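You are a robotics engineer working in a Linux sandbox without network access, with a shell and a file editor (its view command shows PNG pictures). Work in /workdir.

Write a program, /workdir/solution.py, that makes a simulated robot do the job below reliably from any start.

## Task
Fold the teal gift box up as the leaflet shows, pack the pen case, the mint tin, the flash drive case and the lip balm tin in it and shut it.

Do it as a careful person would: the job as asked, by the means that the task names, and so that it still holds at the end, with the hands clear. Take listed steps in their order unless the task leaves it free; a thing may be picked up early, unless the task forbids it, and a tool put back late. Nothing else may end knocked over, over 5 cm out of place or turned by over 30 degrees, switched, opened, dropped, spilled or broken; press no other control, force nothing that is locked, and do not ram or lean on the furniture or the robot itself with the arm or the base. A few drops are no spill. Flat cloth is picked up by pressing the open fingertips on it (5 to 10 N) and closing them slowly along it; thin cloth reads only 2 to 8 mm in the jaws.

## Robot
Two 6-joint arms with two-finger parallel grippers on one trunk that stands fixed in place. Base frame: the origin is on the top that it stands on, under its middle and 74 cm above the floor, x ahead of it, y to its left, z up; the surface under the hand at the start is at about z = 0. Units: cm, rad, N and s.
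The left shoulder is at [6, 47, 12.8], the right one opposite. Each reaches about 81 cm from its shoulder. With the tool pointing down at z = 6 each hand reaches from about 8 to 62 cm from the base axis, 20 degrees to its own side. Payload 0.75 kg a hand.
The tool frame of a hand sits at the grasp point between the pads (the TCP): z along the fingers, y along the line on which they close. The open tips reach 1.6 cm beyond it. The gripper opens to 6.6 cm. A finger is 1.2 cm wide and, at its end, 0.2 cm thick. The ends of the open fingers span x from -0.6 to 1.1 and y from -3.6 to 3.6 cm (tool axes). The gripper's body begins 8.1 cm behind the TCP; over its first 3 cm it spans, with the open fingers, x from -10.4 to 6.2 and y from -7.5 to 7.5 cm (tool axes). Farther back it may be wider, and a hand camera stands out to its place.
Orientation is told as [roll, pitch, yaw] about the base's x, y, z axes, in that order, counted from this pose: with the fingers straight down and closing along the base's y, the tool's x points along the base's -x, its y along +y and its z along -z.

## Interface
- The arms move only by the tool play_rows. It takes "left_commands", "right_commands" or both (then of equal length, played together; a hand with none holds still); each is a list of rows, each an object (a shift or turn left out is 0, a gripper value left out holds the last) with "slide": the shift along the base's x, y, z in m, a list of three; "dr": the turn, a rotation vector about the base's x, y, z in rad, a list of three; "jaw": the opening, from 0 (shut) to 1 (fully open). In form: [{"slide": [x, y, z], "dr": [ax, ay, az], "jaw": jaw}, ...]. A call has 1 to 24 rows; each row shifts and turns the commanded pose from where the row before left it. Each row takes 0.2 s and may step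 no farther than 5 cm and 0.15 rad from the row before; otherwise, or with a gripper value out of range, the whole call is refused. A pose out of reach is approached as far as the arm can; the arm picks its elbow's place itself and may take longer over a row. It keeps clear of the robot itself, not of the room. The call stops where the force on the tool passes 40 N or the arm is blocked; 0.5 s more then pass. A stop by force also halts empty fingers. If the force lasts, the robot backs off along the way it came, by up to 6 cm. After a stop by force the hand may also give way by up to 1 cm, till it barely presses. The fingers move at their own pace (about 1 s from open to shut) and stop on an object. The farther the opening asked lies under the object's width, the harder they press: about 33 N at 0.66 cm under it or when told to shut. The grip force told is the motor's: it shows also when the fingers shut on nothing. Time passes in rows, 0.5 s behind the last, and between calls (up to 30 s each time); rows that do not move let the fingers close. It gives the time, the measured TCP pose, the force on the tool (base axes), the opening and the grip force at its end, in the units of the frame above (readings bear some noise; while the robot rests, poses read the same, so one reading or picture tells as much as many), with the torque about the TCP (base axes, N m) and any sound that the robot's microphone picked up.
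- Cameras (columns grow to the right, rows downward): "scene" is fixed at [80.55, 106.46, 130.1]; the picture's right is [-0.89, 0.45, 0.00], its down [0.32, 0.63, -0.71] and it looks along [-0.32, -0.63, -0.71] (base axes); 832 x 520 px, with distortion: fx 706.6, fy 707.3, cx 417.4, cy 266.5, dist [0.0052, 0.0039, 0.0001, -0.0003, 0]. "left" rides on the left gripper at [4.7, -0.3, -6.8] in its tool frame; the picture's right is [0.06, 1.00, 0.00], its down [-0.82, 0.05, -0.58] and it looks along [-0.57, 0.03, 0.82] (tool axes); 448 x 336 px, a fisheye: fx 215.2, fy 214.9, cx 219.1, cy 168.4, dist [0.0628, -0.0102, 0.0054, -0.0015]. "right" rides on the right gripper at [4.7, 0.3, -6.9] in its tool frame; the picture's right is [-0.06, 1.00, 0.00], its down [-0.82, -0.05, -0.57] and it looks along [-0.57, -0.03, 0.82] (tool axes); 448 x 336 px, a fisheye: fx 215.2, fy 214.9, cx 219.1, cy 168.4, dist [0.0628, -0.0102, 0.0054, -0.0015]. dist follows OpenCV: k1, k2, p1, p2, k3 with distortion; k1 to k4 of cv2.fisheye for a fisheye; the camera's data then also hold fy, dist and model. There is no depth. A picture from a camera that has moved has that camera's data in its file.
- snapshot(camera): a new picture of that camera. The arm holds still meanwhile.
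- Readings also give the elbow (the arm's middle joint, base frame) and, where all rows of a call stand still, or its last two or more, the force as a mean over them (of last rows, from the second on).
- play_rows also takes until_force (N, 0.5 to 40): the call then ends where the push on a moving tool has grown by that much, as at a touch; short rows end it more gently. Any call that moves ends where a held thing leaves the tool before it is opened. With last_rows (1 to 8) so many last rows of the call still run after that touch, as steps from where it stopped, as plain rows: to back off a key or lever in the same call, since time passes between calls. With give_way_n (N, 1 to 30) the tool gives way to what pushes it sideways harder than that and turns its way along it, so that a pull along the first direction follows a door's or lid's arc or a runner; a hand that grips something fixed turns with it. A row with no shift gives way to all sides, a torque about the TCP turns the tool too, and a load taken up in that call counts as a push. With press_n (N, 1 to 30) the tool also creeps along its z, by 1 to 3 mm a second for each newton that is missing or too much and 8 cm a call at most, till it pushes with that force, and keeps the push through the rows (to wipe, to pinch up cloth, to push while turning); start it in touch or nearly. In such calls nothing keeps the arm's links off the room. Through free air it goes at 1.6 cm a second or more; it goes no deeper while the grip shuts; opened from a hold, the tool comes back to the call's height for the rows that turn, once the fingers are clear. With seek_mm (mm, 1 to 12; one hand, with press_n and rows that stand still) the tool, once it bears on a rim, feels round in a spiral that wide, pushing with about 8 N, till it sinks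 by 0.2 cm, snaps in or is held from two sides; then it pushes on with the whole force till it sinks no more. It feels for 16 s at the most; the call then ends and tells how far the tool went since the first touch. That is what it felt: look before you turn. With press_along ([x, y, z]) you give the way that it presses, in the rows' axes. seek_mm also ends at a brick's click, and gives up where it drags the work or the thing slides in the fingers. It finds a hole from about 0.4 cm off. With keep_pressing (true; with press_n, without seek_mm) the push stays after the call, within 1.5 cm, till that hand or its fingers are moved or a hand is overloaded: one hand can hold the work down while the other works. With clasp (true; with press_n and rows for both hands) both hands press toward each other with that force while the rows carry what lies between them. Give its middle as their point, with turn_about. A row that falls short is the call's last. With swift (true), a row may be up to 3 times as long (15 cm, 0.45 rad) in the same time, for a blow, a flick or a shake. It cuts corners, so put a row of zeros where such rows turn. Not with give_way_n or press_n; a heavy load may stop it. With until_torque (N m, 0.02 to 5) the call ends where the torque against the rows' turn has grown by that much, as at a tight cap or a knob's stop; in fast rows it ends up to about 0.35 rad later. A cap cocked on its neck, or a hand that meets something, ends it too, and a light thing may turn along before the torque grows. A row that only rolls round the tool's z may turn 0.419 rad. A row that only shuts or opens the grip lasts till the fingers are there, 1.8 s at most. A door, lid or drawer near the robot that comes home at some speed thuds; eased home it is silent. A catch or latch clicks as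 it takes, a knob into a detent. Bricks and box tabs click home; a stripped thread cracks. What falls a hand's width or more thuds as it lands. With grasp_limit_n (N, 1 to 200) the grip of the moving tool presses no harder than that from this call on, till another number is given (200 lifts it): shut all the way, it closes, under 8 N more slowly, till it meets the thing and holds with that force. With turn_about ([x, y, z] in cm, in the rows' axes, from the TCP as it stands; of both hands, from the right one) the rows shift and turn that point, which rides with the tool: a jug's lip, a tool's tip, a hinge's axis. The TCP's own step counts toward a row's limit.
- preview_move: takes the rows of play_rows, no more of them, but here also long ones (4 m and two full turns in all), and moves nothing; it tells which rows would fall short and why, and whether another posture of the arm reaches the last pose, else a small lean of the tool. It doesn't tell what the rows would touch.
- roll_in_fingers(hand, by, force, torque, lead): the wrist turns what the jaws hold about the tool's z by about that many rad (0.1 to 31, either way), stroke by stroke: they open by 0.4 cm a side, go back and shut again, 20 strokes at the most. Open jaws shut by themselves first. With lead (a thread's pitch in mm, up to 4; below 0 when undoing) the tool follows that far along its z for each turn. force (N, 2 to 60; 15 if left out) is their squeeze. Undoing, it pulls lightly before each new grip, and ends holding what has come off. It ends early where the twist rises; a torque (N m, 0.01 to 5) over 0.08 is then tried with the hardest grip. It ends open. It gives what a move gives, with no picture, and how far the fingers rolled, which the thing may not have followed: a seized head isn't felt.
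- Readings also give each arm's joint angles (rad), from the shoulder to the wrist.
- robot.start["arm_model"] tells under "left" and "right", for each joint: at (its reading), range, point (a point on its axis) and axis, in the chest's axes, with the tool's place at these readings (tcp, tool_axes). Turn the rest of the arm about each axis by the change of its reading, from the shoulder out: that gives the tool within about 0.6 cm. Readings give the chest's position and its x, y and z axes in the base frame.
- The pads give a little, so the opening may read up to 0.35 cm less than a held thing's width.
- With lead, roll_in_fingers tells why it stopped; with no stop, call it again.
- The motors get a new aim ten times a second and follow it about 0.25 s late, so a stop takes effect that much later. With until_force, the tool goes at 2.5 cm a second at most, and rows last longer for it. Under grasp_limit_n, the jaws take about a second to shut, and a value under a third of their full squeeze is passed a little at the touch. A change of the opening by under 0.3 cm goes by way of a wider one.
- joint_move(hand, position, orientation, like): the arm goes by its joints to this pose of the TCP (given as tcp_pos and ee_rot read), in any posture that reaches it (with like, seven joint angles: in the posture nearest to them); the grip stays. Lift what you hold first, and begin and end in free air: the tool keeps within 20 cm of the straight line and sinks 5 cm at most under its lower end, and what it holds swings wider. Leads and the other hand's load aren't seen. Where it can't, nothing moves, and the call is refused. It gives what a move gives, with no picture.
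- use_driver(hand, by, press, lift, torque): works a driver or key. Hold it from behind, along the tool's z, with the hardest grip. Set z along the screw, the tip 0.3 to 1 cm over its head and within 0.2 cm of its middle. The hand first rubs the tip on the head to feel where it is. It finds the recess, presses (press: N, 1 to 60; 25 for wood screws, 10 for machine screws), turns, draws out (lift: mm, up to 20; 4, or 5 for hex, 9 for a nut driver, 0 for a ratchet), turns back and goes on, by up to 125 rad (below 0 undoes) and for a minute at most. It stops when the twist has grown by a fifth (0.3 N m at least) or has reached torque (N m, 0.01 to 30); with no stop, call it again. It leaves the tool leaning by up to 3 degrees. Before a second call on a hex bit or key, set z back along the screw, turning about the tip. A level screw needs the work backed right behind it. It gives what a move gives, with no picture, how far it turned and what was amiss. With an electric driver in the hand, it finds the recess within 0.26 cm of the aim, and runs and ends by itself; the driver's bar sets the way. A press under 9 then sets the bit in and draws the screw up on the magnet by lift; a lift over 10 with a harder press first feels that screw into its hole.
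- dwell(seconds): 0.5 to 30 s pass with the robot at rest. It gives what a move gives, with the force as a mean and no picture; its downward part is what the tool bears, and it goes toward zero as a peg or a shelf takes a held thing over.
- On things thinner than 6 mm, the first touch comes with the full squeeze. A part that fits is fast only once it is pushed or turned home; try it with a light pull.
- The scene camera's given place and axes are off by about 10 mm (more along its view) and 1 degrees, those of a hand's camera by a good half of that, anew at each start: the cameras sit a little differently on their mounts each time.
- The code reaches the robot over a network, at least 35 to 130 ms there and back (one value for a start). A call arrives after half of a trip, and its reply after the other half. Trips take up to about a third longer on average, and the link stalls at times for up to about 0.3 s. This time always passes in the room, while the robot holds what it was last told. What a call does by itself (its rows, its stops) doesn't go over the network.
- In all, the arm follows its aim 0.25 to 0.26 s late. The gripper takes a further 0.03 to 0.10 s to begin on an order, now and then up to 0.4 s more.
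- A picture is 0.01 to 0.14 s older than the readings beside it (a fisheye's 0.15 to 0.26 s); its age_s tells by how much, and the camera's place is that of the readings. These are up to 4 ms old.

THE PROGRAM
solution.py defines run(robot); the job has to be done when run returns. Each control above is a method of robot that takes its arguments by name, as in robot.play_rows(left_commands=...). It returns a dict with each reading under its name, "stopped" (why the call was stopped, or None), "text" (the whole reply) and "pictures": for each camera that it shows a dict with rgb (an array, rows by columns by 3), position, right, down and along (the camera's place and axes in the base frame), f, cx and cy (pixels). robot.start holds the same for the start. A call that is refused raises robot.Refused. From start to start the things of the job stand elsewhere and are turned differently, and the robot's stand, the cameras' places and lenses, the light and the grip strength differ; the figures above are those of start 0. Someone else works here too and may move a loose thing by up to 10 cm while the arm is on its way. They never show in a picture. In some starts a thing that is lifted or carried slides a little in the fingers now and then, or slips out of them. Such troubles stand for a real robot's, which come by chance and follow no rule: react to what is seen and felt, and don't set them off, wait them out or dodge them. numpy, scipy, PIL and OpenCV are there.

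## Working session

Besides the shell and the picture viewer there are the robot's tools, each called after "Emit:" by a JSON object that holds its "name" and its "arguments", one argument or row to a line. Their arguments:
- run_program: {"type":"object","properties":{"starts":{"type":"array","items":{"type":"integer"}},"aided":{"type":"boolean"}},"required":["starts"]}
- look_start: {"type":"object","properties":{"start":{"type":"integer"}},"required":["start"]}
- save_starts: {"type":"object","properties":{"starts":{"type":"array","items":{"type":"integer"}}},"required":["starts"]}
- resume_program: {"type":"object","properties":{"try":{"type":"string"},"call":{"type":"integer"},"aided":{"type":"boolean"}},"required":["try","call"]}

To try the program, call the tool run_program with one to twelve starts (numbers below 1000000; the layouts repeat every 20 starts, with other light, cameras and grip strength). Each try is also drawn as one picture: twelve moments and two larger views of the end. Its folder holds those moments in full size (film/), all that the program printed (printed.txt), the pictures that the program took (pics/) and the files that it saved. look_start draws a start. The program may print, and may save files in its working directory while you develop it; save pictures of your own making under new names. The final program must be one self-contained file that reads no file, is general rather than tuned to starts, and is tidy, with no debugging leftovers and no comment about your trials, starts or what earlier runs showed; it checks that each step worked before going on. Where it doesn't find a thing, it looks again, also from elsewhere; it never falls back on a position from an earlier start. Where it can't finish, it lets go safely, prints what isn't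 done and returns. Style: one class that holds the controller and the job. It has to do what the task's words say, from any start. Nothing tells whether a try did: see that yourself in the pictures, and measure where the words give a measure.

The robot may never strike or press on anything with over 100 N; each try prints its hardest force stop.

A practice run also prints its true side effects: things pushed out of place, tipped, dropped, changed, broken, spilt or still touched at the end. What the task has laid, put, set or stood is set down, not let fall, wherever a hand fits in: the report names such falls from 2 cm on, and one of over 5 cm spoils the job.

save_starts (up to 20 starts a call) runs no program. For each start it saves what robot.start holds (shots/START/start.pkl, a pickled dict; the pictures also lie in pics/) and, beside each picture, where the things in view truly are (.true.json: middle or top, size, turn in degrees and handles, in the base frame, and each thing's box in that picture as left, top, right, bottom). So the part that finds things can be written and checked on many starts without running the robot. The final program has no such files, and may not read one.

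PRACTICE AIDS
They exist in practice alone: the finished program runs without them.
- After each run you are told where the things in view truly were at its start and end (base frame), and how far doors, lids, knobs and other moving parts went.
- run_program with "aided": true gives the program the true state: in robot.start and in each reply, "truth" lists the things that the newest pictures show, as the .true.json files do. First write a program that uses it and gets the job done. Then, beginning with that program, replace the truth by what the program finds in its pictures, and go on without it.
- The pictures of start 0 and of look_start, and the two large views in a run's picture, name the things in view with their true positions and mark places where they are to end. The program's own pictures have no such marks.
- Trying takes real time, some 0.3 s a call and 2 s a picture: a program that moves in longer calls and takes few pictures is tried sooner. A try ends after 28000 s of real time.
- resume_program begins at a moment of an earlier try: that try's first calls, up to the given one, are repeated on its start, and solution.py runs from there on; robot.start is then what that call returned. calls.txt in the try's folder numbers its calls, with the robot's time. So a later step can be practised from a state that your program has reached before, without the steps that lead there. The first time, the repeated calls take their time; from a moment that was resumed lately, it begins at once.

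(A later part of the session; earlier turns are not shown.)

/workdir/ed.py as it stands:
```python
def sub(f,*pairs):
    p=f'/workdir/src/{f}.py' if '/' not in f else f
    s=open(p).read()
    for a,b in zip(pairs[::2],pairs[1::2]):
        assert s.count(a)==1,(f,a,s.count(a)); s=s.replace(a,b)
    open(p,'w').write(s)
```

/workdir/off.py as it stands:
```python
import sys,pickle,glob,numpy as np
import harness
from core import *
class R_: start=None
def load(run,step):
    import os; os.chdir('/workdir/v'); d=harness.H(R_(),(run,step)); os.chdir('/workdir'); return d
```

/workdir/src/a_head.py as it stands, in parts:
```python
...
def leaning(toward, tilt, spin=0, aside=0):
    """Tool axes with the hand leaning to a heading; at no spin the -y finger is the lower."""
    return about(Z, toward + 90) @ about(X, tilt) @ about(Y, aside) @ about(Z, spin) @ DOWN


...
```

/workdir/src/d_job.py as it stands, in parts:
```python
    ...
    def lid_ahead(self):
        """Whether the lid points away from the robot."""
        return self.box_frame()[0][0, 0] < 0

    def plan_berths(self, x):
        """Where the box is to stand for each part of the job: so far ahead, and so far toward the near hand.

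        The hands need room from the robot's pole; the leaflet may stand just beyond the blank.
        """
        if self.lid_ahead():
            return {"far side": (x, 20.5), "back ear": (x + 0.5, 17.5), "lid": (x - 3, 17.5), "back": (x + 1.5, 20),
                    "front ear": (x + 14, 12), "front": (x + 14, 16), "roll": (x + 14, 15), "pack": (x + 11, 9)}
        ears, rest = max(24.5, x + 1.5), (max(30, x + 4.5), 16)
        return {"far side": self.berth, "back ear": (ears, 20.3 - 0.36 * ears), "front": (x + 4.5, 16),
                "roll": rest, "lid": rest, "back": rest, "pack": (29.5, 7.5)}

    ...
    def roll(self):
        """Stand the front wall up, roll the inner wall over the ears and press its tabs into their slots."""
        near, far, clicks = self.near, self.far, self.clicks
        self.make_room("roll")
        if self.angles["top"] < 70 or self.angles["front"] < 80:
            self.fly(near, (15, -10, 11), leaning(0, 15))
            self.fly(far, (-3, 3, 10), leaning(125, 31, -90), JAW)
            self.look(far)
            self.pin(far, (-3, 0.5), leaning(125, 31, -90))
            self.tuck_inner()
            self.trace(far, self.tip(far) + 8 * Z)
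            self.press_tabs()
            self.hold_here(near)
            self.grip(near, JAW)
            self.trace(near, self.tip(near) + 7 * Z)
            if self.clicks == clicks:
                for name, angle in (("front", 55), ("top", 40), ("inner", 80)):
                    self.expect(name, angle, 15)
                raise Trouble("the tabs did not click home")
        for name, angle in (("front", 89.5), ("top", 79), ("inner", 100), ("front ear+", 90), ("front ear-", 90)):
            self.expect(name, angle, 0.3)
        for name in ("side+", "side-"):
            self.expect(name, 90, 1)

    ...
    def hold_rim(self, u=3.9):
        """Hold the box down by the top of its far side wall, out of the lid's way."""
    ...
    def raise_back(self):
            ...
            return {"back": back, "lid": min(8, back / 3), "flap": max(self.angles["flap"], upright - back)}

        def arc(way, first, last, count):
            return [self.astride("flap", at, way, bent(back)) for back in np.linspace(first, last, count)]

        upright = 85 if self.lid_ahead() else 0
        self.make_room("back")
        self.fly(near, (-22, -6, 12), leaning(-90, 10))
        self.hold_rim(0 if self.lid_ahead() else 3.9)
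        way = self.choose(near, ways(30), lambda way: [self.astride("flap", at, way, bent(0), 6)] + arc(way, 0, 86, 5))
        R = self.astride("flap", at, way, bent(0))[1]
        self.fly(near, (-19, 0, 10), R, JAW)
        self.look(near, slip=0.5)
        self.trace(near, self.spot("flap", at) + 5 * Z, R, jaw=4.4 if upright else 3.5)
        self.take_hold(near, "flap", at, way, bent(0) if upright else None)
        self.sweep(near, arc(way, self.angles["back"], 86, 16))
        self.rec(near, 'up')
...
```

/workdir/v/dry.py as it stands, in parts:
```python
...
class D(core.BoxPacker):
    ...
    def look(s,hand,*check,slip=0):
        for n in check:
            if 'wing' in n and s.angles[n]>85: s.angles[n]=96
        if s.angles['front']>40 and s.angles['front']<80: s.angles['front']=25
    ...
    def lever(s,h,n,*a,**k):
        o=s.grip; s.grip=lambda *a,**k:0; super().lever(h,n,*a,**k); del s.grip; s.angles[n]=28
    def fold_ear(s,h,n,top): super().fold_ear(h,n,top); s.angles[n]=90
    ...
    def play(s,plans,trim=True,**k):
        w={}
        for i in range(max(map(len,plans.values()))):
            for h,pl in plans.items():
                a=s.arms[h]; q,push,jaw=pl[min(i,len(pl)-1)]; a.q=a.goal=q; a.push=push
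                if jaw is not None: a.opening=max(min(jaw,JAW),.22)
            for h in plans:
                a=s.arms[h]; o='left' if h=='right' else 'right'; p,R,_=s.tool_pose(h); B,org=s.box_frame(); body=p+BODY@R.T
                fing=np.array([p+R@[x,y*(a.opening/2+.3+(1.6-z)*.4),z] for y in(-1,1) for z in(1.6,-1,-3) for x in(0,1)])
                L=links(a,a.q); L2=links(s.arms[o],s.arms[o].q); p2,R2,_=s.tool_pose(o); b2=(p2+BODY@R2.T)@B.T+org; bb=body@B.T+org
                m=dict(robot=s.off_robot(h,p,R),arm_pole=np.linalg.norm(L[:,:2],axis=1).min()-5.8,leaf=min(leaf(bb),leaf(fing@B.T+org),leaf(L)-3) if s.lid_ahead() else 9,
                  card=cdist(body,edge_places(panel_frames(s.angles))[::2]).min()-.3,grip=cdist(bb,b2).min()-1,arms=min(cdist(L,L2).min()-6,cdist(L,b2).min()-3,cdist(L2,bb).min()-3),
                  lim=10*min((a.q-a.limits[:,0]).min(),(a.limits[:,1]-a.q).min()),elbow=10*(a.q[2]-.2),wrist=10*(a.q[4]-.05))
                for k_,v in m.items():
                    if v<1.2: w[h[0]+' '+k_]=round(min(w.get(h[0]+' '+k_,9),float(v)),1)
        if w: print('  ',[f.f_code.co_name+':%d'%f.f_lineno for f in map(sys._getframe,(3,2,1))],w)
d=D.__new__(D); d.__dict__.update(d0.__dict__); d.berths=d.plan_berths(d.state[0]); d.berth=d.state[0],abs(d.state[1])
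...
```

```bash
cd /workdir; python3 - <<'E'
from ed import sub
sub('d_job','"far side": (x, 20.5)','"far side": (x, 19.2)','self.hold_rim(0 if','self.hold_rim(-1.5 if',
'''            self.fly(near, (15, -10, 11), leaning(0, 15))
            self.fly(far, (-3, 3, 10), leaning(125, 31, -90), JAW)
            self.look(far)
            self.pin(far, (-3, 0.5), leaning(125, 31, -90))
''','''            R = leaning(85 if self.lid_ahead() else 125, 31, -90)
            self.fly(near, (15, -10, 11), leaning(0, 15))
            self.fly(far, (-3, 3, 10), R, JAW)
            self.look(far)
            self.pin(far, (-3, 0.5), R)
''')
sub('/workdir/v/dry.py','s.angles[n]=28','s.angles[n]=35 if n[:4] in("wing","flap") else 28','map(sys._getframe,(3,2,1))','(sys._getframe(k) for k in ((2,1) if sys._getframe(2).f_back is None else (3,2,1)))',
"        if w: print","        if s.angles['back']>80: w.pop('l card',0)\n        if w: print")
E
python3 v/dry.py 086 2>&1 | sed 's/np.float64//g' | grep -v "{'l lim': 1.1}" | cut -c1-170
```

```text
fold up the sides [  9.6  16.8 181.1]
   choose stance -0.11 ((-3, -9.65), 0, -12)
   choose hold_side 0.2 ((-3, -11.6), (0, (-15.0)))
   ['make_room:1271', 'slide:1252', 'play:49'] {'l robot': 0.8, 'l lim': 1.0}
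   choose stance 0.12 ((0, 9.65), 0, 12)
   ['fold_up:1008', 'fly:767', 'play:49'] {'l lim': 1.0}
turn in the far back ear [  9.6  19.2 180. ]
   ['ears:1199', 'slide:1252', 'play:49'] {'l lim': 1.0}
   choose hold_side -0.02 ((-3, -11.6), (180, (-15.0)))
   ['clasp:1065', 'fly:767', 'play:49'] {'l lim': 1.0}
   choose hold_side -0.56 ((-3, -11.6), (180, (-15.0)))
   choose fold_ear 0.12 (0, (-12.0))
turn in the near back ear [ 10.1  17.5 180. ]
   choose hold_side 0.23 ((3, 11.6), (0, (0.0)))
   choose press_over -0.37 (20, 180, -15)
   choose fold_ear -0.15 (180, (24.0))
fold the lid's near wing [ 10.1  17.5 180. ]
fold the lid's far wing [  6.6  17.5 180. ]
fold the lid's flap [  6.6  17.5 180. ]
   ['fold_up:1018', 'crease:986', 'play:49'] {'l leaf': 1.1}
   ['let_go:1001', 'trace:697', 'play:49'] {'l leaf': 1.1}
raise the back wall [  6.6  17.5 180. ]
   choose hold_rim -0.09 (90, 48, -90)
   ['hold_rim:1381', 'trace:697', 'play:49'] {'r robot': 1.1, 'r wrist': 1.2}
   ['raise_back:1403', 'hold_rim:1383', 'play:49'] {'r robot': 1.1, 'r wrist': 1.2}
turn in the far front ear [ 11.1  20.  180. ]
   ['ears:1199', 'slide:1262', 'play:49'] {'l card': 0.1}
   choose fold_ear 0.23 (180, (24.0))
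turn in the near front ear [ 23.6  12.  180. ]
   choose fold_ear -0.17 (0, (-24.0))
raise the front wall [ 23.6  12.  180. ]
   choose stance 0.33 ((12.5, 0), 0, 0)
   choose stance 0.32 ((7.15, 0), 0, 0)
   choose stance 0.32 ((7.15, 0), 0, 0)
roll the front wall in [ 23.6  16.  180. ]
   ['touch:26', 'trace:697', 'play:49'] {'r card': 0.9}
   ['roll:1283', 'pin:900', 'play:49'] {'r card': 0.9}
   TROUBLE the left hand cannot reach its work ['roll:1284', 'tuck_inner:1310', 'choose:617']
bring the box near the gifts [ 23.6  16.  180. ]
pack the pen case [ 20.6   9.  180. ]
pack the mint tin [ 20.6   9.  180. ]
pack the flash drive case [ 20.6   9.  180. ]
pack the lip balm tin [ 20.6   9.  180. ]
shut the box [ 20.6   9.  180. ]
   choose hold_rim 0.19 (90, 48, -90)
   choose shut -0.37 (0, (0.0))
   ['shut:1477', 'fly:767', 'play:49'] {'l card': 0.6}
```

```bash
cd /workdir; ls; wc -l src/*.py; cat solution.py | head -30
```

```text
H
L
LV
Q
__pycache__
bench.py
bench2.py
boxm.py
build.py
cam.py
crop.py
ctl.py
dev.py
ed.py
harness.py
kin.py
mont.py
off.py
old
ops.py
pics
runs
shots
solution.py
src
start0
t1.py
t10.py
t2.py
t3.py
t4.py
t5.py
t6.py
t7.py
t8.py
t9.py
v
viz.py
  484 src/a_head.py
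  399 src/b_ctl.py
  248 src/c_job.py
  370 src/d_job.py
  115 src/e_pack.py
   75 src/f_steps.py
 1691 total
import sys; sys.path.insert(0,'/workdir')
import harness
def run(robot): harness.go(robot,most=2)
```

```bash
cd /workdir; cat src/a_head.py src/b_ctl.py
```

```text
"""Fold the teal gift box, pack the four items in it and shut it.

Work is planned in the box's frame: u runs toward the front wall, v to its left,
z up, in cm; angles are in degrees unless they are joint angles.
"""
import re
from contextlib import suppress
from functools import partial
from itertools import dropwhile, product
from types import SimpleNamespace

import cv2
import numpy as np
from scipy.optimize import least_squares
from scipy.spatial.distance import cdist
from scipy.spatial.transform import Rotation

X, Y, Z = np.eye(3)
DOWN = np.diag([-1.0, 1.0, -1.0])  # tool axes at zero roll, pitch and yaw

# Arm: the joints that move, and how they yield to gravity, friction and load.
JOINTS = [0, 1, 3, 4, 5, 6]
STIFFNESS = np.array([150, 300, 300, 40, 70, 20.0])  # N m / rad
FRICTION = np.radians([0.16, 0.42, 0.35, 0.13, 0.22, 0.15])
LOAD_FRICTION = np.radians([0, 0.078, 0, 0, 0, 0])  # per N m of gravity
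SAG = np.radians([0, 0.165, 0.085, 0.7, 0.2, 0])  # per N m of gravity
# Unknown errors of an arm: joint offsets, base shift, base tilt, tool tilt, flex.
ARM_SIGMA = np.r_[np.radians([1.2, 1.5, 1.5, 4, 2, 4]), 0.7, 0.7, 0.3,
                  np.radians([0.3, 0.3, 0.35, 0.35, 0.1, 0.15])]
JAW = 6.6  # the widest opening
TIP = np.array([0.35, 0.0, 1.6])  # between the fingertips, tool axes
# Points on the gripper's body: its bar and the housings of its two cameras.
BODY = np.array([(x, y, z) for z in (-8.1, -11.1) for x, y in (
    [(x, y) for x in (-2, 0, 2) for y in (-7.5, -5, 5, 7.5)]
    + [(x, y) for x in np.linspace(-10.4, 6.2, 8) for y in (-2.4, 0, 2.4)])] + [(6.2, 0, -6.3), (3.5, 0, -5.3)])

# The blank. Panel: parent, point on its hinge, hinge axis, outline when flat.
CARD = 0.3


def mirror(outline):
    return [(u, -v) for u, v in outline][::-1]


def both(half):
    return half + mirror(half)


PANELS = {
    "base": (None, (0, 0), (1, 0), both([(7.15, 9.65), (-7.15, 9.65)])),
    "front": ("base", (7.15, 0), (0, -1), both([(11.85, 9.65), (7.15, 9.65)])),
    "top": ("front", (11.85, 0), (0, -1), both([(12.5, 9.3), (11.85, 9.3)])),
    "inner": ("top", (12.5, 0), (0, -1), both(
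        [(16.95, 3.65), (17.25, 3.8), (17.25, 6.9), (16.95, 7.05), (16.95, 9.0), (12.5, 9.25)])),
    "back": ("base", (-7.15, 0), (0, 1), both([(-7.15, 9.65), (-11.9, 9.65)])),
    "lid": ("back", (-11.9, 0), (0, 1), both([(-11.9, 9.25), (-25.2, 9.25)])),
    "flap": ("lid", (-25.2, 0), (0, 1), both([(-25.2, 8.6), (-29.0, 7.5)])),
}
for _s, _n, _m in ((1, "+", list), (-1, "-", mirror)):
    PANELS["side" + _n] = ("base", (0, 9.65 * _s), (_s, 0), _m(
        [(6.85, 9.65), (6.85, 14.35), (-6.95, 14.35), (-6.95, 9.65)]))
    PANELS["front ear" + _n] = ("side" + _n, (6.85, 0), (0, -1), _m(
        [(12.75, 9.95), (12.75, 13.1), (10.8, 14.15), (6.85, 14.15), (6.85, 9.95)]))
    PANELS["back ear" + _n] = ("side" + _n, (-6.95, 0), (0, 1), _m(
        [(-6.95, 9.95), (-6.95, 14.15), (-10.3, 14.15), (-12.25, 13.3), (-12.25, 9.95)]))
    PANELS["wing" + _n] = ("lid", (0, 9.25 * _s), (_s, 0), _m(
        [(-12.3, 9.25), (-12.8, 10.2), (-14.2, 11.6), (-16.5, 12.9), (-22.9, 12.9), (-24.3, 9.25)]))
NAMES = list(PANELS)
# Angles of the back wall, the lid and its flap at which the lid comes to rest; the last is shut.
LID_RESTS = [dict(back=back, lid=lid, flap=63) for back, lid in ((0, 0), (40, 0), (48, 14), (48, 28), (49, 41), (50, 54))]
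LID_RESTS.append(dict(back=88, lid=93, flap=86))
SLOT = [(6.15, 3.55), (6.15, 7.15), (6.7, 7.15), (6.7, 3.55)]

# The gifts: size along the jaws' line, across it and up; colour; place in the box.
GIFTS = {
    "pen case": SimpleNamespace(size=(3.2, 13.0, 2.0), colour="dark", round=False, place=(-4.6, 0.0)),
    "mint tin": SimpleNamespace(size=(5.6, 3.8, 1.8), colour="red", round=False, place=(1.2, -5.2)),
    "flash drive case": SimpleNamespace(size=(5.4, 4.0, 1.9), colour="yellow", round=False, place=(1.2, -0.3)),
    "lip balm tin": SimpleNamespace(size=(5.0, 5.0, 1.9), colour="yellow", round=True, place=(1.4, 5.2)),
}


class Trouble(Exception):
    """A step could not be done."""


# ---------------------------------------------------------------- geometry

def turn(vector):
    return cv2.Rodrigues(np.array(vector, float))[0]


def about(axis, degrees):
    return turn(axis * np.radians(degrees))


def turn_of(matrix):
    return Rotation.from_matrix(matrix).as_rotvec()


def heading(degrees):
    return about(Z, degrees)[:, 0]


def askew(degrees):
    """The least turn of a line that has a heading."""
    return (degrees + 90) % 180 - 90


def leaning(toward, tilt, spin=0, aside=0):
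    """Tool axes with the hand leaning to a heading; at no spin the -y finger is the lower."""
    return about(Z, toward + 90) @ about(X, tilt) @ about(Y, aside) @ about(Z, spin) @ DOWN


def ways(most, spins=(0, 180)):
    """Ways (spin, aside) to turn a hand about its work, each with its cost."""
    return [(abs(aside) / 40, (spin, aside)) for spin in spins
            for aside in np.linspace(-most, most, 3 if most < 20 else 5)]


def tip_at(tip, R):
    """The tool's pose that has the point between its fingertips at a place."""
    return np.array(tip) - R @ TIP, R


def forward(arm, q):
    """Tool place, axes, Jacobian and gravity torques at joint angles q."""
    R, t, axes, points = np.eye(3), np.zeros(3), np.zeros((6, 3)), np.zeros((6, 3))
    for i in range(6):
        axes[i], points[i] = R @ arm.axes[i], R @ arm.points[i] + t
        R = R @ turn(arm.axes[i] * (q[i] - arm.at[i]))
        t = points[i] - R @ arm.points[i]
    p, R = R @ arm.tcp + t, R @ arm.tool
    J = np.vstack([np.cross(axes, p - points).T, axes.T])
    weight = np.zeros(6)
    for mass, centre, n in ((0.8, points[1:3].mean(0), 2), (0.6, points[[2, 4]].mean(0), 3),
                            (0.3, points[4], 4), (0.9, points[4] + 9 * R[:, 2], 6)):
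        d = centre - points[:n]
        weight[:n] += 0.098 * mass * (d[:, 0] * axes[:n, 1] - d[:, 1] * axes[:n, 0])
    return p, R, J, weight


def actual(arm, q, error):
    """Where the tool truly is when the joints read q."""
    flex = np.r_[0, error[13:15], 0, 0, 0] * forward(arm, q)[3]
    p, R, J, _ = forward(arm, q + error[:6] + flex)
    base, tilt = turn([*error[9:11], 0]), turn([*error[11:13], 0])
    p = base @ (p - arm.points[1]) + arm.points[1] + error[6:9]
    return p + base @ R @ (TIP - tilt @ TIP), base @ R @ tilt, J


def inverse(model, p, R, q):
    """Joint angles near q that bring a model's tool to a pose, and the miss in cm."""
    q = np.array(q, float)
    for _ in range(60):
        at, axes, J = model(q)[:3]
        miss = np.r_[p - at, 20 * turn_of(R @ axes.T)]
        if np.linalg.norm(miss) < 2e-3:
            break
        J = np.vstack([J[:3], 20 * J[3:]])
        step = J.T @ np.linalg.solve(J @ J.T + 0.3 * np.eye(6), miss)
        q += step * min(1, 0.4 / abs(step).max())
    return q, np.linalg.norm(miss)


def panel_frames(angles):
    """Each panel's turn and shift from the flat blank, in the box's frame."""
    frames = {"base": (np.eye(3), np.zeros(3))}
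    for name in NAMES[1:]:
        parent, point, axis, _ = PANELS[name]
        R, p = about(np.array([*axis, 0.0]), angles[name]), np.array([*point, CARD / 2])
        above, shift = frames[parent]
        frames[name] = (above @ R, above @ (p - R @ p) + shift)
    return frames


def within(outline, points):
    a = np.array(outline, float)
    b, x, y = np.roll(a, -1, 0), points[:, :1], points[:, 1:2]
    crossing = (b[:, 0] - a[:, 0]) * (y - a[:, 1]) / (b[:, 1] - a[:, 1] + 1e-12) + a[:, 0]
    return (((a[:, 1] > y) != (b[:, 1] > y)) & (x < crossing)).sum(1) % 2 == 1


def first_panel(frames, eye, points):
    """How far along the rays from the eye through the points card is met (1 is the point)."""
    best = np.full(len(points), np.inf)
    for name, (R, t) in frames.items():
        start, ray = (eye - t) @ R, (points - eye) @ R
        s = (CARD / 2 - start[2]) / (ray[:, 2] + 1e-12)
        hit = (s > 0) & (s < best) & within(PANELS[name][3], start + s[:, None] * ray)
        best[hit] = s[hit]
    return best


def edge_samples():
    """Points along every panel's outline: place, outward way, panel, whether on a cut edge."""
    rows = []
    for index, name in enumerate(NAMES):
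        for ring in [PANELS[name][3]] + ([SLOT, mirror(SLOT)] if name == "base" else []):
            for a, b in zip(np.array(ring, float), np.roll(ring, -1, 0)):
                length = np.linalg.norm(b - a)
                count = int(length / 0.4) if length > 0.9 else 0
                rows += [[*(a + (b - a) * (k + 0.5) / count), CARD / 2,
                          (b - a)[1] / length, (a - b)[0] / length, 0, index] for k in range(count)]
    rows = np.array(rows)
    place, out, panel = rows[:, :3], rows[:, 3:6], rows[:, 6].astype(int)
    joined = sum(within(PANELS[n][3], place + 0.1 * out) & (panel != i) for i, n in enumerate(NAMES))
    return place, out, panel, joined == 0


def edge_places(frames):
    R, shift = (np.array([frames[n][k] for n in NAMES])[EDGE_PANEL] for k in (0, 1))
    return np.einsum("nij,nj->ni", R, EDGE) + shift


def carried_by(name, hinge):
    return name is not None and (name == hinge or carried_by(PANELS[name][0], hinge))


EDGE, EDGE_OUT, EDGE_PANEL, EDGE_CUT = edge_samples()
ROLLED_IN = (EDGE_PANEL == 0) & EDGE_CUT | np.array([name.startswith("front ear") for name in NAMES])[EDGE_PANEL]
BACK_EARS = np.array([name.startswith("back ear") for name in NAMES])[EDGE_PANEL]
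CARRIES = np.array([[carried_by(name, hinge) for hinge in NAMES] for name in NAMES])


# ---------------------------------------------------------------- pictures

def camera_axes(camera):
    return np.array([camera["right"], camera["down"], camera["along"]], float)


def carried(camera, R, shift):
    """The camera after its frame is turned and shifted."""
    right, down, along = camera_axes(camera) @ R.T
    return dict(camera, position=R @ camera["position"] + shift, right=right, down=down, along=along)


def project(camera, points):
    q, k = (points - np.array(camera["position"])) @ camera_axes(camera).T, camera["dist"]
    if camera["model"] == "fisheye":
        r = np.hypot(q[..., 0], q[..., 1]) + 1e-9
        a = np.arctan2(r, q[..., 2])
        scale = a * np.polyval([k[3], k[2], k[1], k[0], 1], np.minimum(a * a, 3)) / r
    else:
        depth = np.maximum(q[..., 2], 1e-3)
        r2 = np.minimum((q[..., 0] ** 2 + q[..., 1] ** 2) / depth ** 2, 2)
        scale = (1 + r2 * (k[0] + r2 * k[1])) / depth
    return q[..., :2] * scale[..., None] * [camera["f"], camera["fy"]] + [camera["cx"], camera["cy"]]


def sample(image, pixels):
    """Image values at any array of pixel places; zero outside the image."""
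    flat = np.clip(pixels.reshape(-1, 2), -9, 9999).astype(np.float32)
    padded = np.pad(flat, ((0, 1024 - len(flat) % 1024), (0, 0))).reshape(-1, 1024, 2)
    values = cv2.remap(image, padded, None, cv2.INTER_LINEAR, borderValue=0)
    return values.reshape(-1, *image.shape[2:])[:len(flat)].reshape(pixels.shape[:-1] + image.shape[2:])


def across(camera, points, along, outward):
    """Pixels of points on edges, and the unit pixel ways across those edges, pointing outward."""
    pixels = project(camera, points)
    way = (project(camera, points + 0.02 * along) - pixels)[:, ::-1] * [1, -1]
    way *= np.sign((way * (project(camera, points + 0.02 * outward) - pixels)).sum(1))[:, None]
    return pixels, way / (np.linalg.norm(way, axis=1)[:, None] + 1e-12)


def colour_maps(rgb):
    """Teal strength, teal purity, and where the view is free of the robot's black parts."""
    image = cv2.GaussianBlur(rgb.astype(np.float32), (0, 0), 0.6)
    strength = image[..., 1:].mean(2) - image[..., 0]
    purity = strength / (image.mean(2) + 25)
    dark = ((image.max(2) < 0.45 * np.percentile(image.max(2), 90)) & (purity < 0.25)).astype(np.uint8)
    solid = cv2.dilate(cv2.morphologyEx(dark, cv2.MORPH_OPEN, np.ones((8, 8))), np.ones((5, 5)))
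    return strength, purity, (1 - solid).astype(np.float32)


def finger_edges(opening):
    """Points on the fingers' outlines as the hand's camera sees them, in tool axes."""
    front, back = np.array([0.836, opening / 2 + 0.317, 1.6]), np.array([-0.136, opening / 2, 1.6])
    lines = ((front, np.array([0.2, 0.417, -1]), np.linspace(0.3, 2.5, 10), [1, 0, 0.3]),
             (back, np.array([-0.37, 0.104, -1]), np.linspace(0.3, 5, 12), [0, -1, 0]),
             (back, 0.972 * X, np.linspace(0.2, 0.8, 5), [0, -1, 0]))
    rows = np.array([np.array([start + t * way, way, out]) * [1, side, 1]
                     for side in (-1, 1) for start, way, ts, out in lines for t in ts])
    return rows[:, 0], rows[:, 1], rows[:, 2]


def mount_from_fingers(camera, opening):
    """The hand camera's true place in tool axes, from where it shows the fingers."""
    def nudged(x):
        R = turn(x[3:])
        return carried(camera, R, camera["position"] - R @ camera["position"] + x[:3])

    value = camera["rgb"].astype(np.float32).max(2)
    points, along, outward = finger_edges(opening)
    soft, way = np.log(cv2.GaussianBlur(value, (0, 0), 1.5) + 20), across(camera, points, along, outward)[1]
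    x = np.zeros(6)
    for span, step, gap in ((2.4, 0.2, 4), (0.2, 0.05, 2)):
        line = np.arange(-span, span + 0.01, step)
        shifts = np.stack(np.meshgrid(line, line, line), -1).reshape(-1, 3) + x[:3]
        pixels = project(camera, points - shifts[:, None])
        contrast = sample(soft, pixels + gap * way) - sample(soft, pixels - gap * way)
        x[:3] = shifts[np.minimum(contrast, 0.8).mean(1).argmax()]
    sharp = cv2.GaussianBlur(value, (0, 0), 0.6)
    for reach in (6, 4, 3):
        pixels, way = across(nudged(x), points, along, outward)
        steps = np.arange(-reach, reach + 0.01, 0.25)
        profile = sample(sharp, pixels[:, None] + way[:, None] * steps[:, None])
        rise = profile[:, 4:] - profile[:, :-4]
        target, seen = (pixels * way).sum(1) + steps[2:-2][rise.argmax(1)], rise.max(1) > 12
        fit = least_squares(
            lambda y: np.r_[55 * y[3:], ((project(nudged(y), points) * way).sum(1) - target)[seen]],
            x, loss="soft_l1", f_scale=0.5)
        x = fit.x
    return nudged(x), np.mean(abs(fit.fun[3:]) < 1) * seen.mean() if seen.any() else 0


def visible_edges(camera, angles):
    """Where teal should end in a picture: points, pixels, ways across, and sample numbers.

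    A cut edge that faces the camera shows as a brown strip, with teal on one side or both.
    """
    frames, eye = panel_frames(angles), camera["position"]
    R, middle = np.array([frames[n][0] for n in NAMES])[EDGE_PANEL], edge_places(frames)
    out, normal, distance = np.einsum("nij,nj->ni", R, EDGE_OUT), R[:, :, 2], np.linalg.norm(middle - eye, axis=1)
    sight, pixels = (middle - eye) / distance[:, None], project(camera, middle)
    facing = (normal * sight).sum(1)
    framed = ((pixels > 6) & (pixels < np.array(camera["rgb"].shape[1::-1]) - 7)).all(1)
< truncated lines 329-628 >
... STIFFNESS
                moving = abs(aim - arm.aim) > np.radians(0.06)
                arm.drift = np.where(moving, np.sign(aim - arm.aim), arm.drift)
                arm.goal, arm.push, arm.aim = q, push, np.where(moving, aim, arm.aim)
                p, R = forward(arm, aim - SAG * weight + (FRICTION + LOAD_FRICTION * abs(weight)) * arm.drift)[:2]
                steps[hand] = (p + arm.trim - arm.command[0], turn_of(R @ arm.command[1].T), jaw)
                arm.command = (p + arm.trim, R)
            parts = 1 + int(max(max(np.linalg.norm(s[0]) / 4.9, np.linalg.norm(s[1]) / 0.148) for s in steps.values()))
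            source += [k] * parts
            for hand, (shift, turned, jaw) in steps.items():
                row = {"slide": list(shift / 100 / parts), "dr": list(turned / parts)}
                rows[hand] += [row if jaw is None else dict(row, jaw=min(1.0, jaw / JAW))] * parts
        pins = {hand: [(arm.goal, arm.push, None)] for hand, arm in self.arms.items() if arm.push.any()}
        for first in range(0, len(source), 24):
            part = {hand + "_commands": r[first:first + 24] for hand, r in rows.items()}
            reply = self.call("play_rows", **part, **options)
            if self.heed(reply):
                row = re.search(r"row (\d+)", reply["text"])
                k = source[min(first + int(row[1]) - 1, len(source) - 1) if row else first]
                self.note('go on', k, {h: a.force for h, a in self.arms.items()})
                return self.play({**pins, **{h: p[min(k, len(p) - 1):] for h, p in plans.items()}}, trim, **options)
        for hand in plans:
            arm = self.arms[hand]
            if trim and not arm.push.any():
                self.correct(arm)

    def correct(self, arm):
        """Learn from a free arm's miss: a small one is friction, the rest a shifted command."""
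        (p, R), (goal, axes) = forward(arm, arm.q)[:2], forward(arm, arm.goal)[:2]
        miss, turned = goal - p, turn_of(R @ axes.T)
        trim = np.clip(arm.trim + 0.8 * miss, -0.25, 0.25)
        turned *= max(0.0, 1 - 0.004 / (np.linalg.norm(turned) + 1e-9))
        arm.command = (arm.command[0] - (arm.trim + 0.8 * miss - trim), turn(turned) @ arm.command[1])
        arm.trim, arm.aim = trim, arm.q.copy()

    def heed(self, reply):
        """Work the commands out anew after a call that ended early; tells if only a hold was lost."""
        short = [hand for hand in self.arms if hand + " hand out of reach" in reply["text"]]
        for hand in self.arms if reply["stopped"] else short:
            arm = self.arms[hand]
            arm.command = forward(arm, arm.q - 0.7 * SAG * forward(arm, arm.q)[3])[:2]
            self.hold_here(hand)
        if "left the tool" in (reply["stopped"] or ""):
            return True
        if reply["stopped"] or short:
            raise Trouble(f"a move ended early ({reply['stopped'] or 'out of reach'})")
        return False

    def line(self, hand, poses, step=2.5, jaw=None):
        """Rows that go straight through tool poses (place, axes, push)."""
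        arm, plan = self.arms[hand], []
        q, (p0, R0, _), push0 = arm.goal, self.tool_pose(hand, arm.goal), arm.push
        for p, R, push in poses:
            turned, push = turn_of(R @ R0.T), np.zeros(3) if push is None else np.array(push, float)
            count = 1 + int(max(np.linalg.norm(p - p0) / step, np.linalg.norm(turned) / 0.11))
            for t in np.arange(1, count + 1) / count:
                q, miss = inverse(lambda a: self.tool_pose(hand, a), p0 + t * (p - p0), turn(t * turned) @ R0, q)
                if miss > 0.5:
                    raise Trouble(f"the {hand} hand cannot reach its place")
                plan.append((q, push0 + t * (push - push0), jaw))
            p0, R0, push0 = p, R, push
        return plan

    def trace(self, hand, tips, R=None, finger=0, push=None, step=2.5, jaw=None, trim=True):
        """Lead a fingertip (-1 or 1), or the point between them, through places."""
        tips, arm = np.atleast_2d(tips), self.arms[hand]
        R = self.tool_pose(hand, arm.goal)[1] if R is None else R
        offset = R @ (TIP + finger * (arm.opening if jaw is None else min(jaw, JAW)) / 2 * Y)
        pushes = push if np.ndim(push) == 2 else [push] * len(tips)
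        self.play({hand: self.line(hand, [(t - offset, R, f) for t, f in zip(tips, pushes)], step, jaw)}, trim)

    def grip(self, hand, opening, force=200):
        """Move the jaws to an opening, with a limit to their squeeze."""
        self.heed(self.call("play_rows", **{hand + "_commands": [{"jaw": min(1.0, opening / JAW)}]}, grasp_limit_n=force))

    def feel(self, hand, at, R, finger, heights):
        """Lower a fingertip through heights till it bears on something; gives the height reached."""
        arm = self.arms[hand]
        for z in heights:
            before = self.tip(hand, finger)[2]
            self.trace(hand, (*at, z), R, finger, trim=False)
            now = self.tip(hand, finger)[2]
            if arm.force[2] > 11 or before - now < 0.05 and now - z > (0.1 if arm.force[2] > 4 else 0.7):
                return now
        raise Trouble(f"the {hand} hand felt no surface")

    def touch(self, hand, at, R, finger, height):
        """Set a fingertip down gently on a surface of known height; what is felt corrects the arm."""
        arm = self.arms[hand]
        self.trace(hand, [(*at, height + 0.9), (*at, height + 0.3)], R, finger, step=0.6, trim=False)
        felt, state = self.feel(hand, at, R, finger, height + np.arange(0.15, -1, -0.13)), self.state
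        if felt > height + 0.55:
            raise Trouble(f"the {hand} hand met something on its way down")
        slope = np.zeros(len(state))
        for k in range(len(state))[arm.errors]:
            self.state = state + 1e-5 * np.eye(len(state))[k]
            slope[k] = (self.tip(hand, finger)[2] - felt) / 1e-5
        self.covariance[arm.errors.start + 8, arm.errors.start + 8] += 0.08 ** 2
        gain = self.covariance @ slope / (slope @ self.covariance @ slope + 0.03 ** 2)
        self.state = state + gain * (height - felt)
        self.covariance -= np.outer(gain, slope @ self.covariance)
        self.note('touch', hand, round(felt - height, 2), arm.force)
        self.hold_here(hand)

    def rise(self, hand, height):
        """Rows that take the fingertips up to a height: straight, unless that is out of reach."""
        p, R, _ = self.tool_pose(hand, self.arms[hand].goal)
        up = max(0.0, height - (p + R @ TIP)[2])
        way = Z + (0.6 * self.homeward(hand) if self.posture(hand, p + up * Z, R) is None else 0)
        return self.line(hand, [(p + up * way, R, None)], 3.5)

    def homeward(self, hand, start=None):
        """The level way from a hand, or from a place, to the hand's shoulder."""
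        B, origin = self.box_frame()
        way = ((self.arms[hand].points[1] - origin) @ B - (self.tip(hand) if start is None else start)) * [1, 1, 0]
        return way / np.linalg.norm(way)

    def flight(self, hand, tip, R, jaw=None, height=11):
        """Rows that rise, cross by the joints and come down with the fingertips' middle at a place."""
        p = np.array(tip, float) - R @ TIP
        over = self.posture(hand, p + max(0.0, height - tip[2]) * Z, R)
        if over is None:
            raise Trouble(f"the {hand} hand cannot reach its place")
        plan = self.rise(hand, height)
        start = plan[-1][0]
        ends = np.array([self.tip(hand, q=start), self.tip(hand, q=over)])
        count = 1 + int(max(np.linalg.norm(ends[1] - ends[0]) / 3.5, abs(over - start).max() / 0.12))
        for t in np.arange(1, count + 1) / count:
            q = start + t * (over - start)
            at, axes, _ = self.tool_pose(hand, q)
            level = at + (np.interp(t, (0, 1), ends[:, 2]) - (at + axes @ TIP)[2]) * Z
            plan.append((inverse(lambda a: self.tool_pose(hand, a), level, axes, q)[0], np.zeros(3), jaw))
        drop = max(0.0, height - tip[2])
        for left in drop * np.linspace(1, 0, 1 + int(np.ceil(drop / 1.3)))[1:] ** 1.5:
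            over = inverse(lambda q: self.tool_pose(hand, q), p + left * Z, R, over)[0]
            plan.append((over, np.zeros(3), jaw))
        return plan

    def fly(self, hand, tip, R, jaw=None, height=11):
        self.play({hand: self.flight(hand, tip, R, jaw, height)})

    def outlook(self, hand, tip, R, height=8):
        """Rows that bring a hand to a place to look from, or as near to it as the arm gets."""
        while self.off_robot(hand, *tip_at(tip, R)) < 2:
            tip = tip + X @ self.box_frame()[0]
        for back, turned in product(range(0, 20, 3), (0, -20, 20)):
            with suppress(Trouble):
                at = tip + back * self.homeward(hand, tip)
                return self.flight(hand, at, about(Z, turned) @ R, JAW, max(height, tip[2]))
        raise Trouble(f"the {hand} hand finds no place to look from")

    def wait(self, seconds):
        self.call("dwell", seconds=seconds)

    def park(self, hand):
        """Swing a hand out to its own side by the joints; this also makes its command known."""
        arm = self.arms[hand]
        self.play({hand: self.rise(hand, 16)})
        place = np.array([30, np.sign(arm.points[1, 1]) * 44, 24])
        reply = self.call("joint_move", hand=hand, position=place.tolist(), orientation=[0, 0, 0],
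                          like=[0, -0.2, 0, 1.6, 0, 1.7, 0])
        arm.command = (place, DOWN)
        self.hold_here(hand)
        self.heed(reply)

    # ------------------------------------------------------------ looking

    def picture(self, hand):
        """A hand camera's picture, with the camera's true place in the box's frame."""
        self.wait(0.5)
        arm, camera = self.arms[hand], self.call("snapshot", camera=hand)["pictures"][hand]
        if arm.mount is None or arm.mount[1] < 0.8 and arm.opening > 6:
            p, R = self.read_pose(hand)
            mount = mount_from_fingers(carried(camera, R.T, -p @ R), arm.opening)
            if arm.mount is None or mount[1] > arm.mount[1]:
                arm.mount = mount
        return self.view(hand, camera["rgb"])

    def without_pole(self, camera):
        """The picture with the foot of the robot's pole, which may hide card, painted black like its other parts."""
        (B, origin), rgb = self.box_frame(), camera["rgb"].copy()
        foot = np.array([4.4 * heading(a) + z * Z for a in range(0, 360, 20) for z in (0, 5)])
        cv2.fillConvexPoly(rgb, cv2.convexHull(project(camera, (foot - origin) @ B).astype(np.int32)), 0)
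        return dict(camera, rgb=rgb)

    def view(self, hand, rgb):
        p, R, _ = self.tool_pose(hand)
        return carried(dict(self.arms[hand].mount[0], rgb=rgb), R, p)

    def loosen(self, shift, yaw):
        """Allow for the box having moved."""
        self.covariance[:3, :3] += np.diag([shift, shift, yaw]) ** 2

    def expect(self, name, angle, doubt):
        self.angles[name], self.doubt[name] = angle, doubt

    def match(self, hand, camera, angles, doubt, thorough=False):
        """Fit the box to a hand's picture; gives the filter's next values and the match's tally."""
        pivot, (_, R, _) = self.tip(hand), self.tool_pose(hand)
        H = np.zeros((6, len(self.state)))
        for k in [0, 1, 2, *range(len(self.state))[self.arms[hand].errors]]:
            p, turned, _ = self.tool_pose(hand, state=self.state + 1e-5 * np.eye(len(self.state))[k])
            H[:, k] = np.r_[p + turned @ TIP - pivot, turn_of(turned @ R.T)] / 1e-5
        covariance = self.covariance.copy()
        shifts = self.arms[hand].errors.start + np.arange(6, 9)
        covariance[shifts, shifts] += 0.07 ** 2
        spread = H @ covariance @ H.T + np.diag([0.04] * 3 + [0.005] * 3) ** 2
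        prior = np.diag(np.r_[np.zeros(6), [doubt[n] for n in NAMES]] ** 2)
        prior[:6, :6] = spread
        x, _, in_view, matched = first = fit_box(camera, pivot, angles, prior)
        nudges = (X, -X, Y, -Y) if thorough and matched.sum() < 0.9 * in_view.sum() else ()
        starts = [np.r_[x[:3] + 0.4 * way, x[3:6], 0 * x[6:]] for way in nudges]
        fits = [first] + [fit_box(camera, pivot, angles, prior, start) for start in starts]
        x, after, in_view, matched = max(fits, key=lambda fit: 3 * fit[3].sum() - fit[2].sum())
        gain = covariance @ H.T @ np.linalg.inv(spread)
        return SimpleNamespace(
            state=self.state + gain @ x[:6], covariance=covariance - gain @ (spread - after[:6, :6]) @ gain.T,
            angles={n: angles[n] + c for n, c in zip(NAMES, x[6:])},
            doubt={n: min(doubt[n], max(1.5, 2 * s)) for n, s in zip(NAMES, np.sqrt(np.diag(after))[6:])},
            astray={n for n, v, m in zip(NAMES, in_view @ CARRIES, matched @ CARRIES) if v >= 6 and m < 0.55 * v},
            score=3 * matched.sum() - in_view.sum(), share=matched.sum() / max(in_view.sum(), 32))

    def best_match(self, hand, camera, check):
        """The match, with other angles tried for panels to check or not seen where expected."""
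        found = self.match(hand, camera, self.angles, self.doubt, thorough=True)
        for name in NAMES:
            if name in check or self.doubt[name] > 2 and name in found.astray:
                tries = [self.match(hand, camera, {**found.angles, name: a}, {**self.doubt, name: 8})
                         for a in range(-39 if "ear" in name else 5, 100, 22)
                         if name in check or abs(a - self.angles[name]) < 5 * self.doubt[name]]
                other = max((t for t in tries if name not in t.astray and t.doubt[name] < 6),
                            key=lambda t: t.score, default=found)
                if other.score > found.score + (3 if name in check else 10):
                    found = other
        return found

    def look(self, hand, *check, slip=0.25):
        """Update the box's place, its hinges and the arm's errors from a hand's picture."""
        plain, before = self.picture(hand), self.state
        camera = self.without_pole(plain)
        self.loosen(slip, 3 * slip)
        found = self.best_match(hand, camera, check)
        if found.share < 0.62:
            x, y, yaw = search_box(camera, self.angles, np.zeros(3), (12, 40))[1]
            B, self.state = self.box_frame()[0], before.copy()
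            self.state[:3] += B @ [x, y, 0] + yaw * Z
            self.loosen(1.0, 3.0)
            moved = self.best_match(hand, carried(camera, about(Z, -yaw), about(Z, -yaw) @ [-x, -y, 0]), check)
            found = moved if moved.share > found.share + 0.05 else found
        if found.share < 0.5:
            self.state = before
            raise Trouble(f"the {hand} hand's camera does not show the box as expected")
        self.state, self.covariance = found.state, found.covariance
        for name in set(NAMES) - found.astray:
            self.expect(name, found.angles[name], found.doubt[name])
        return self.view(hand, plain["rgb"])
```

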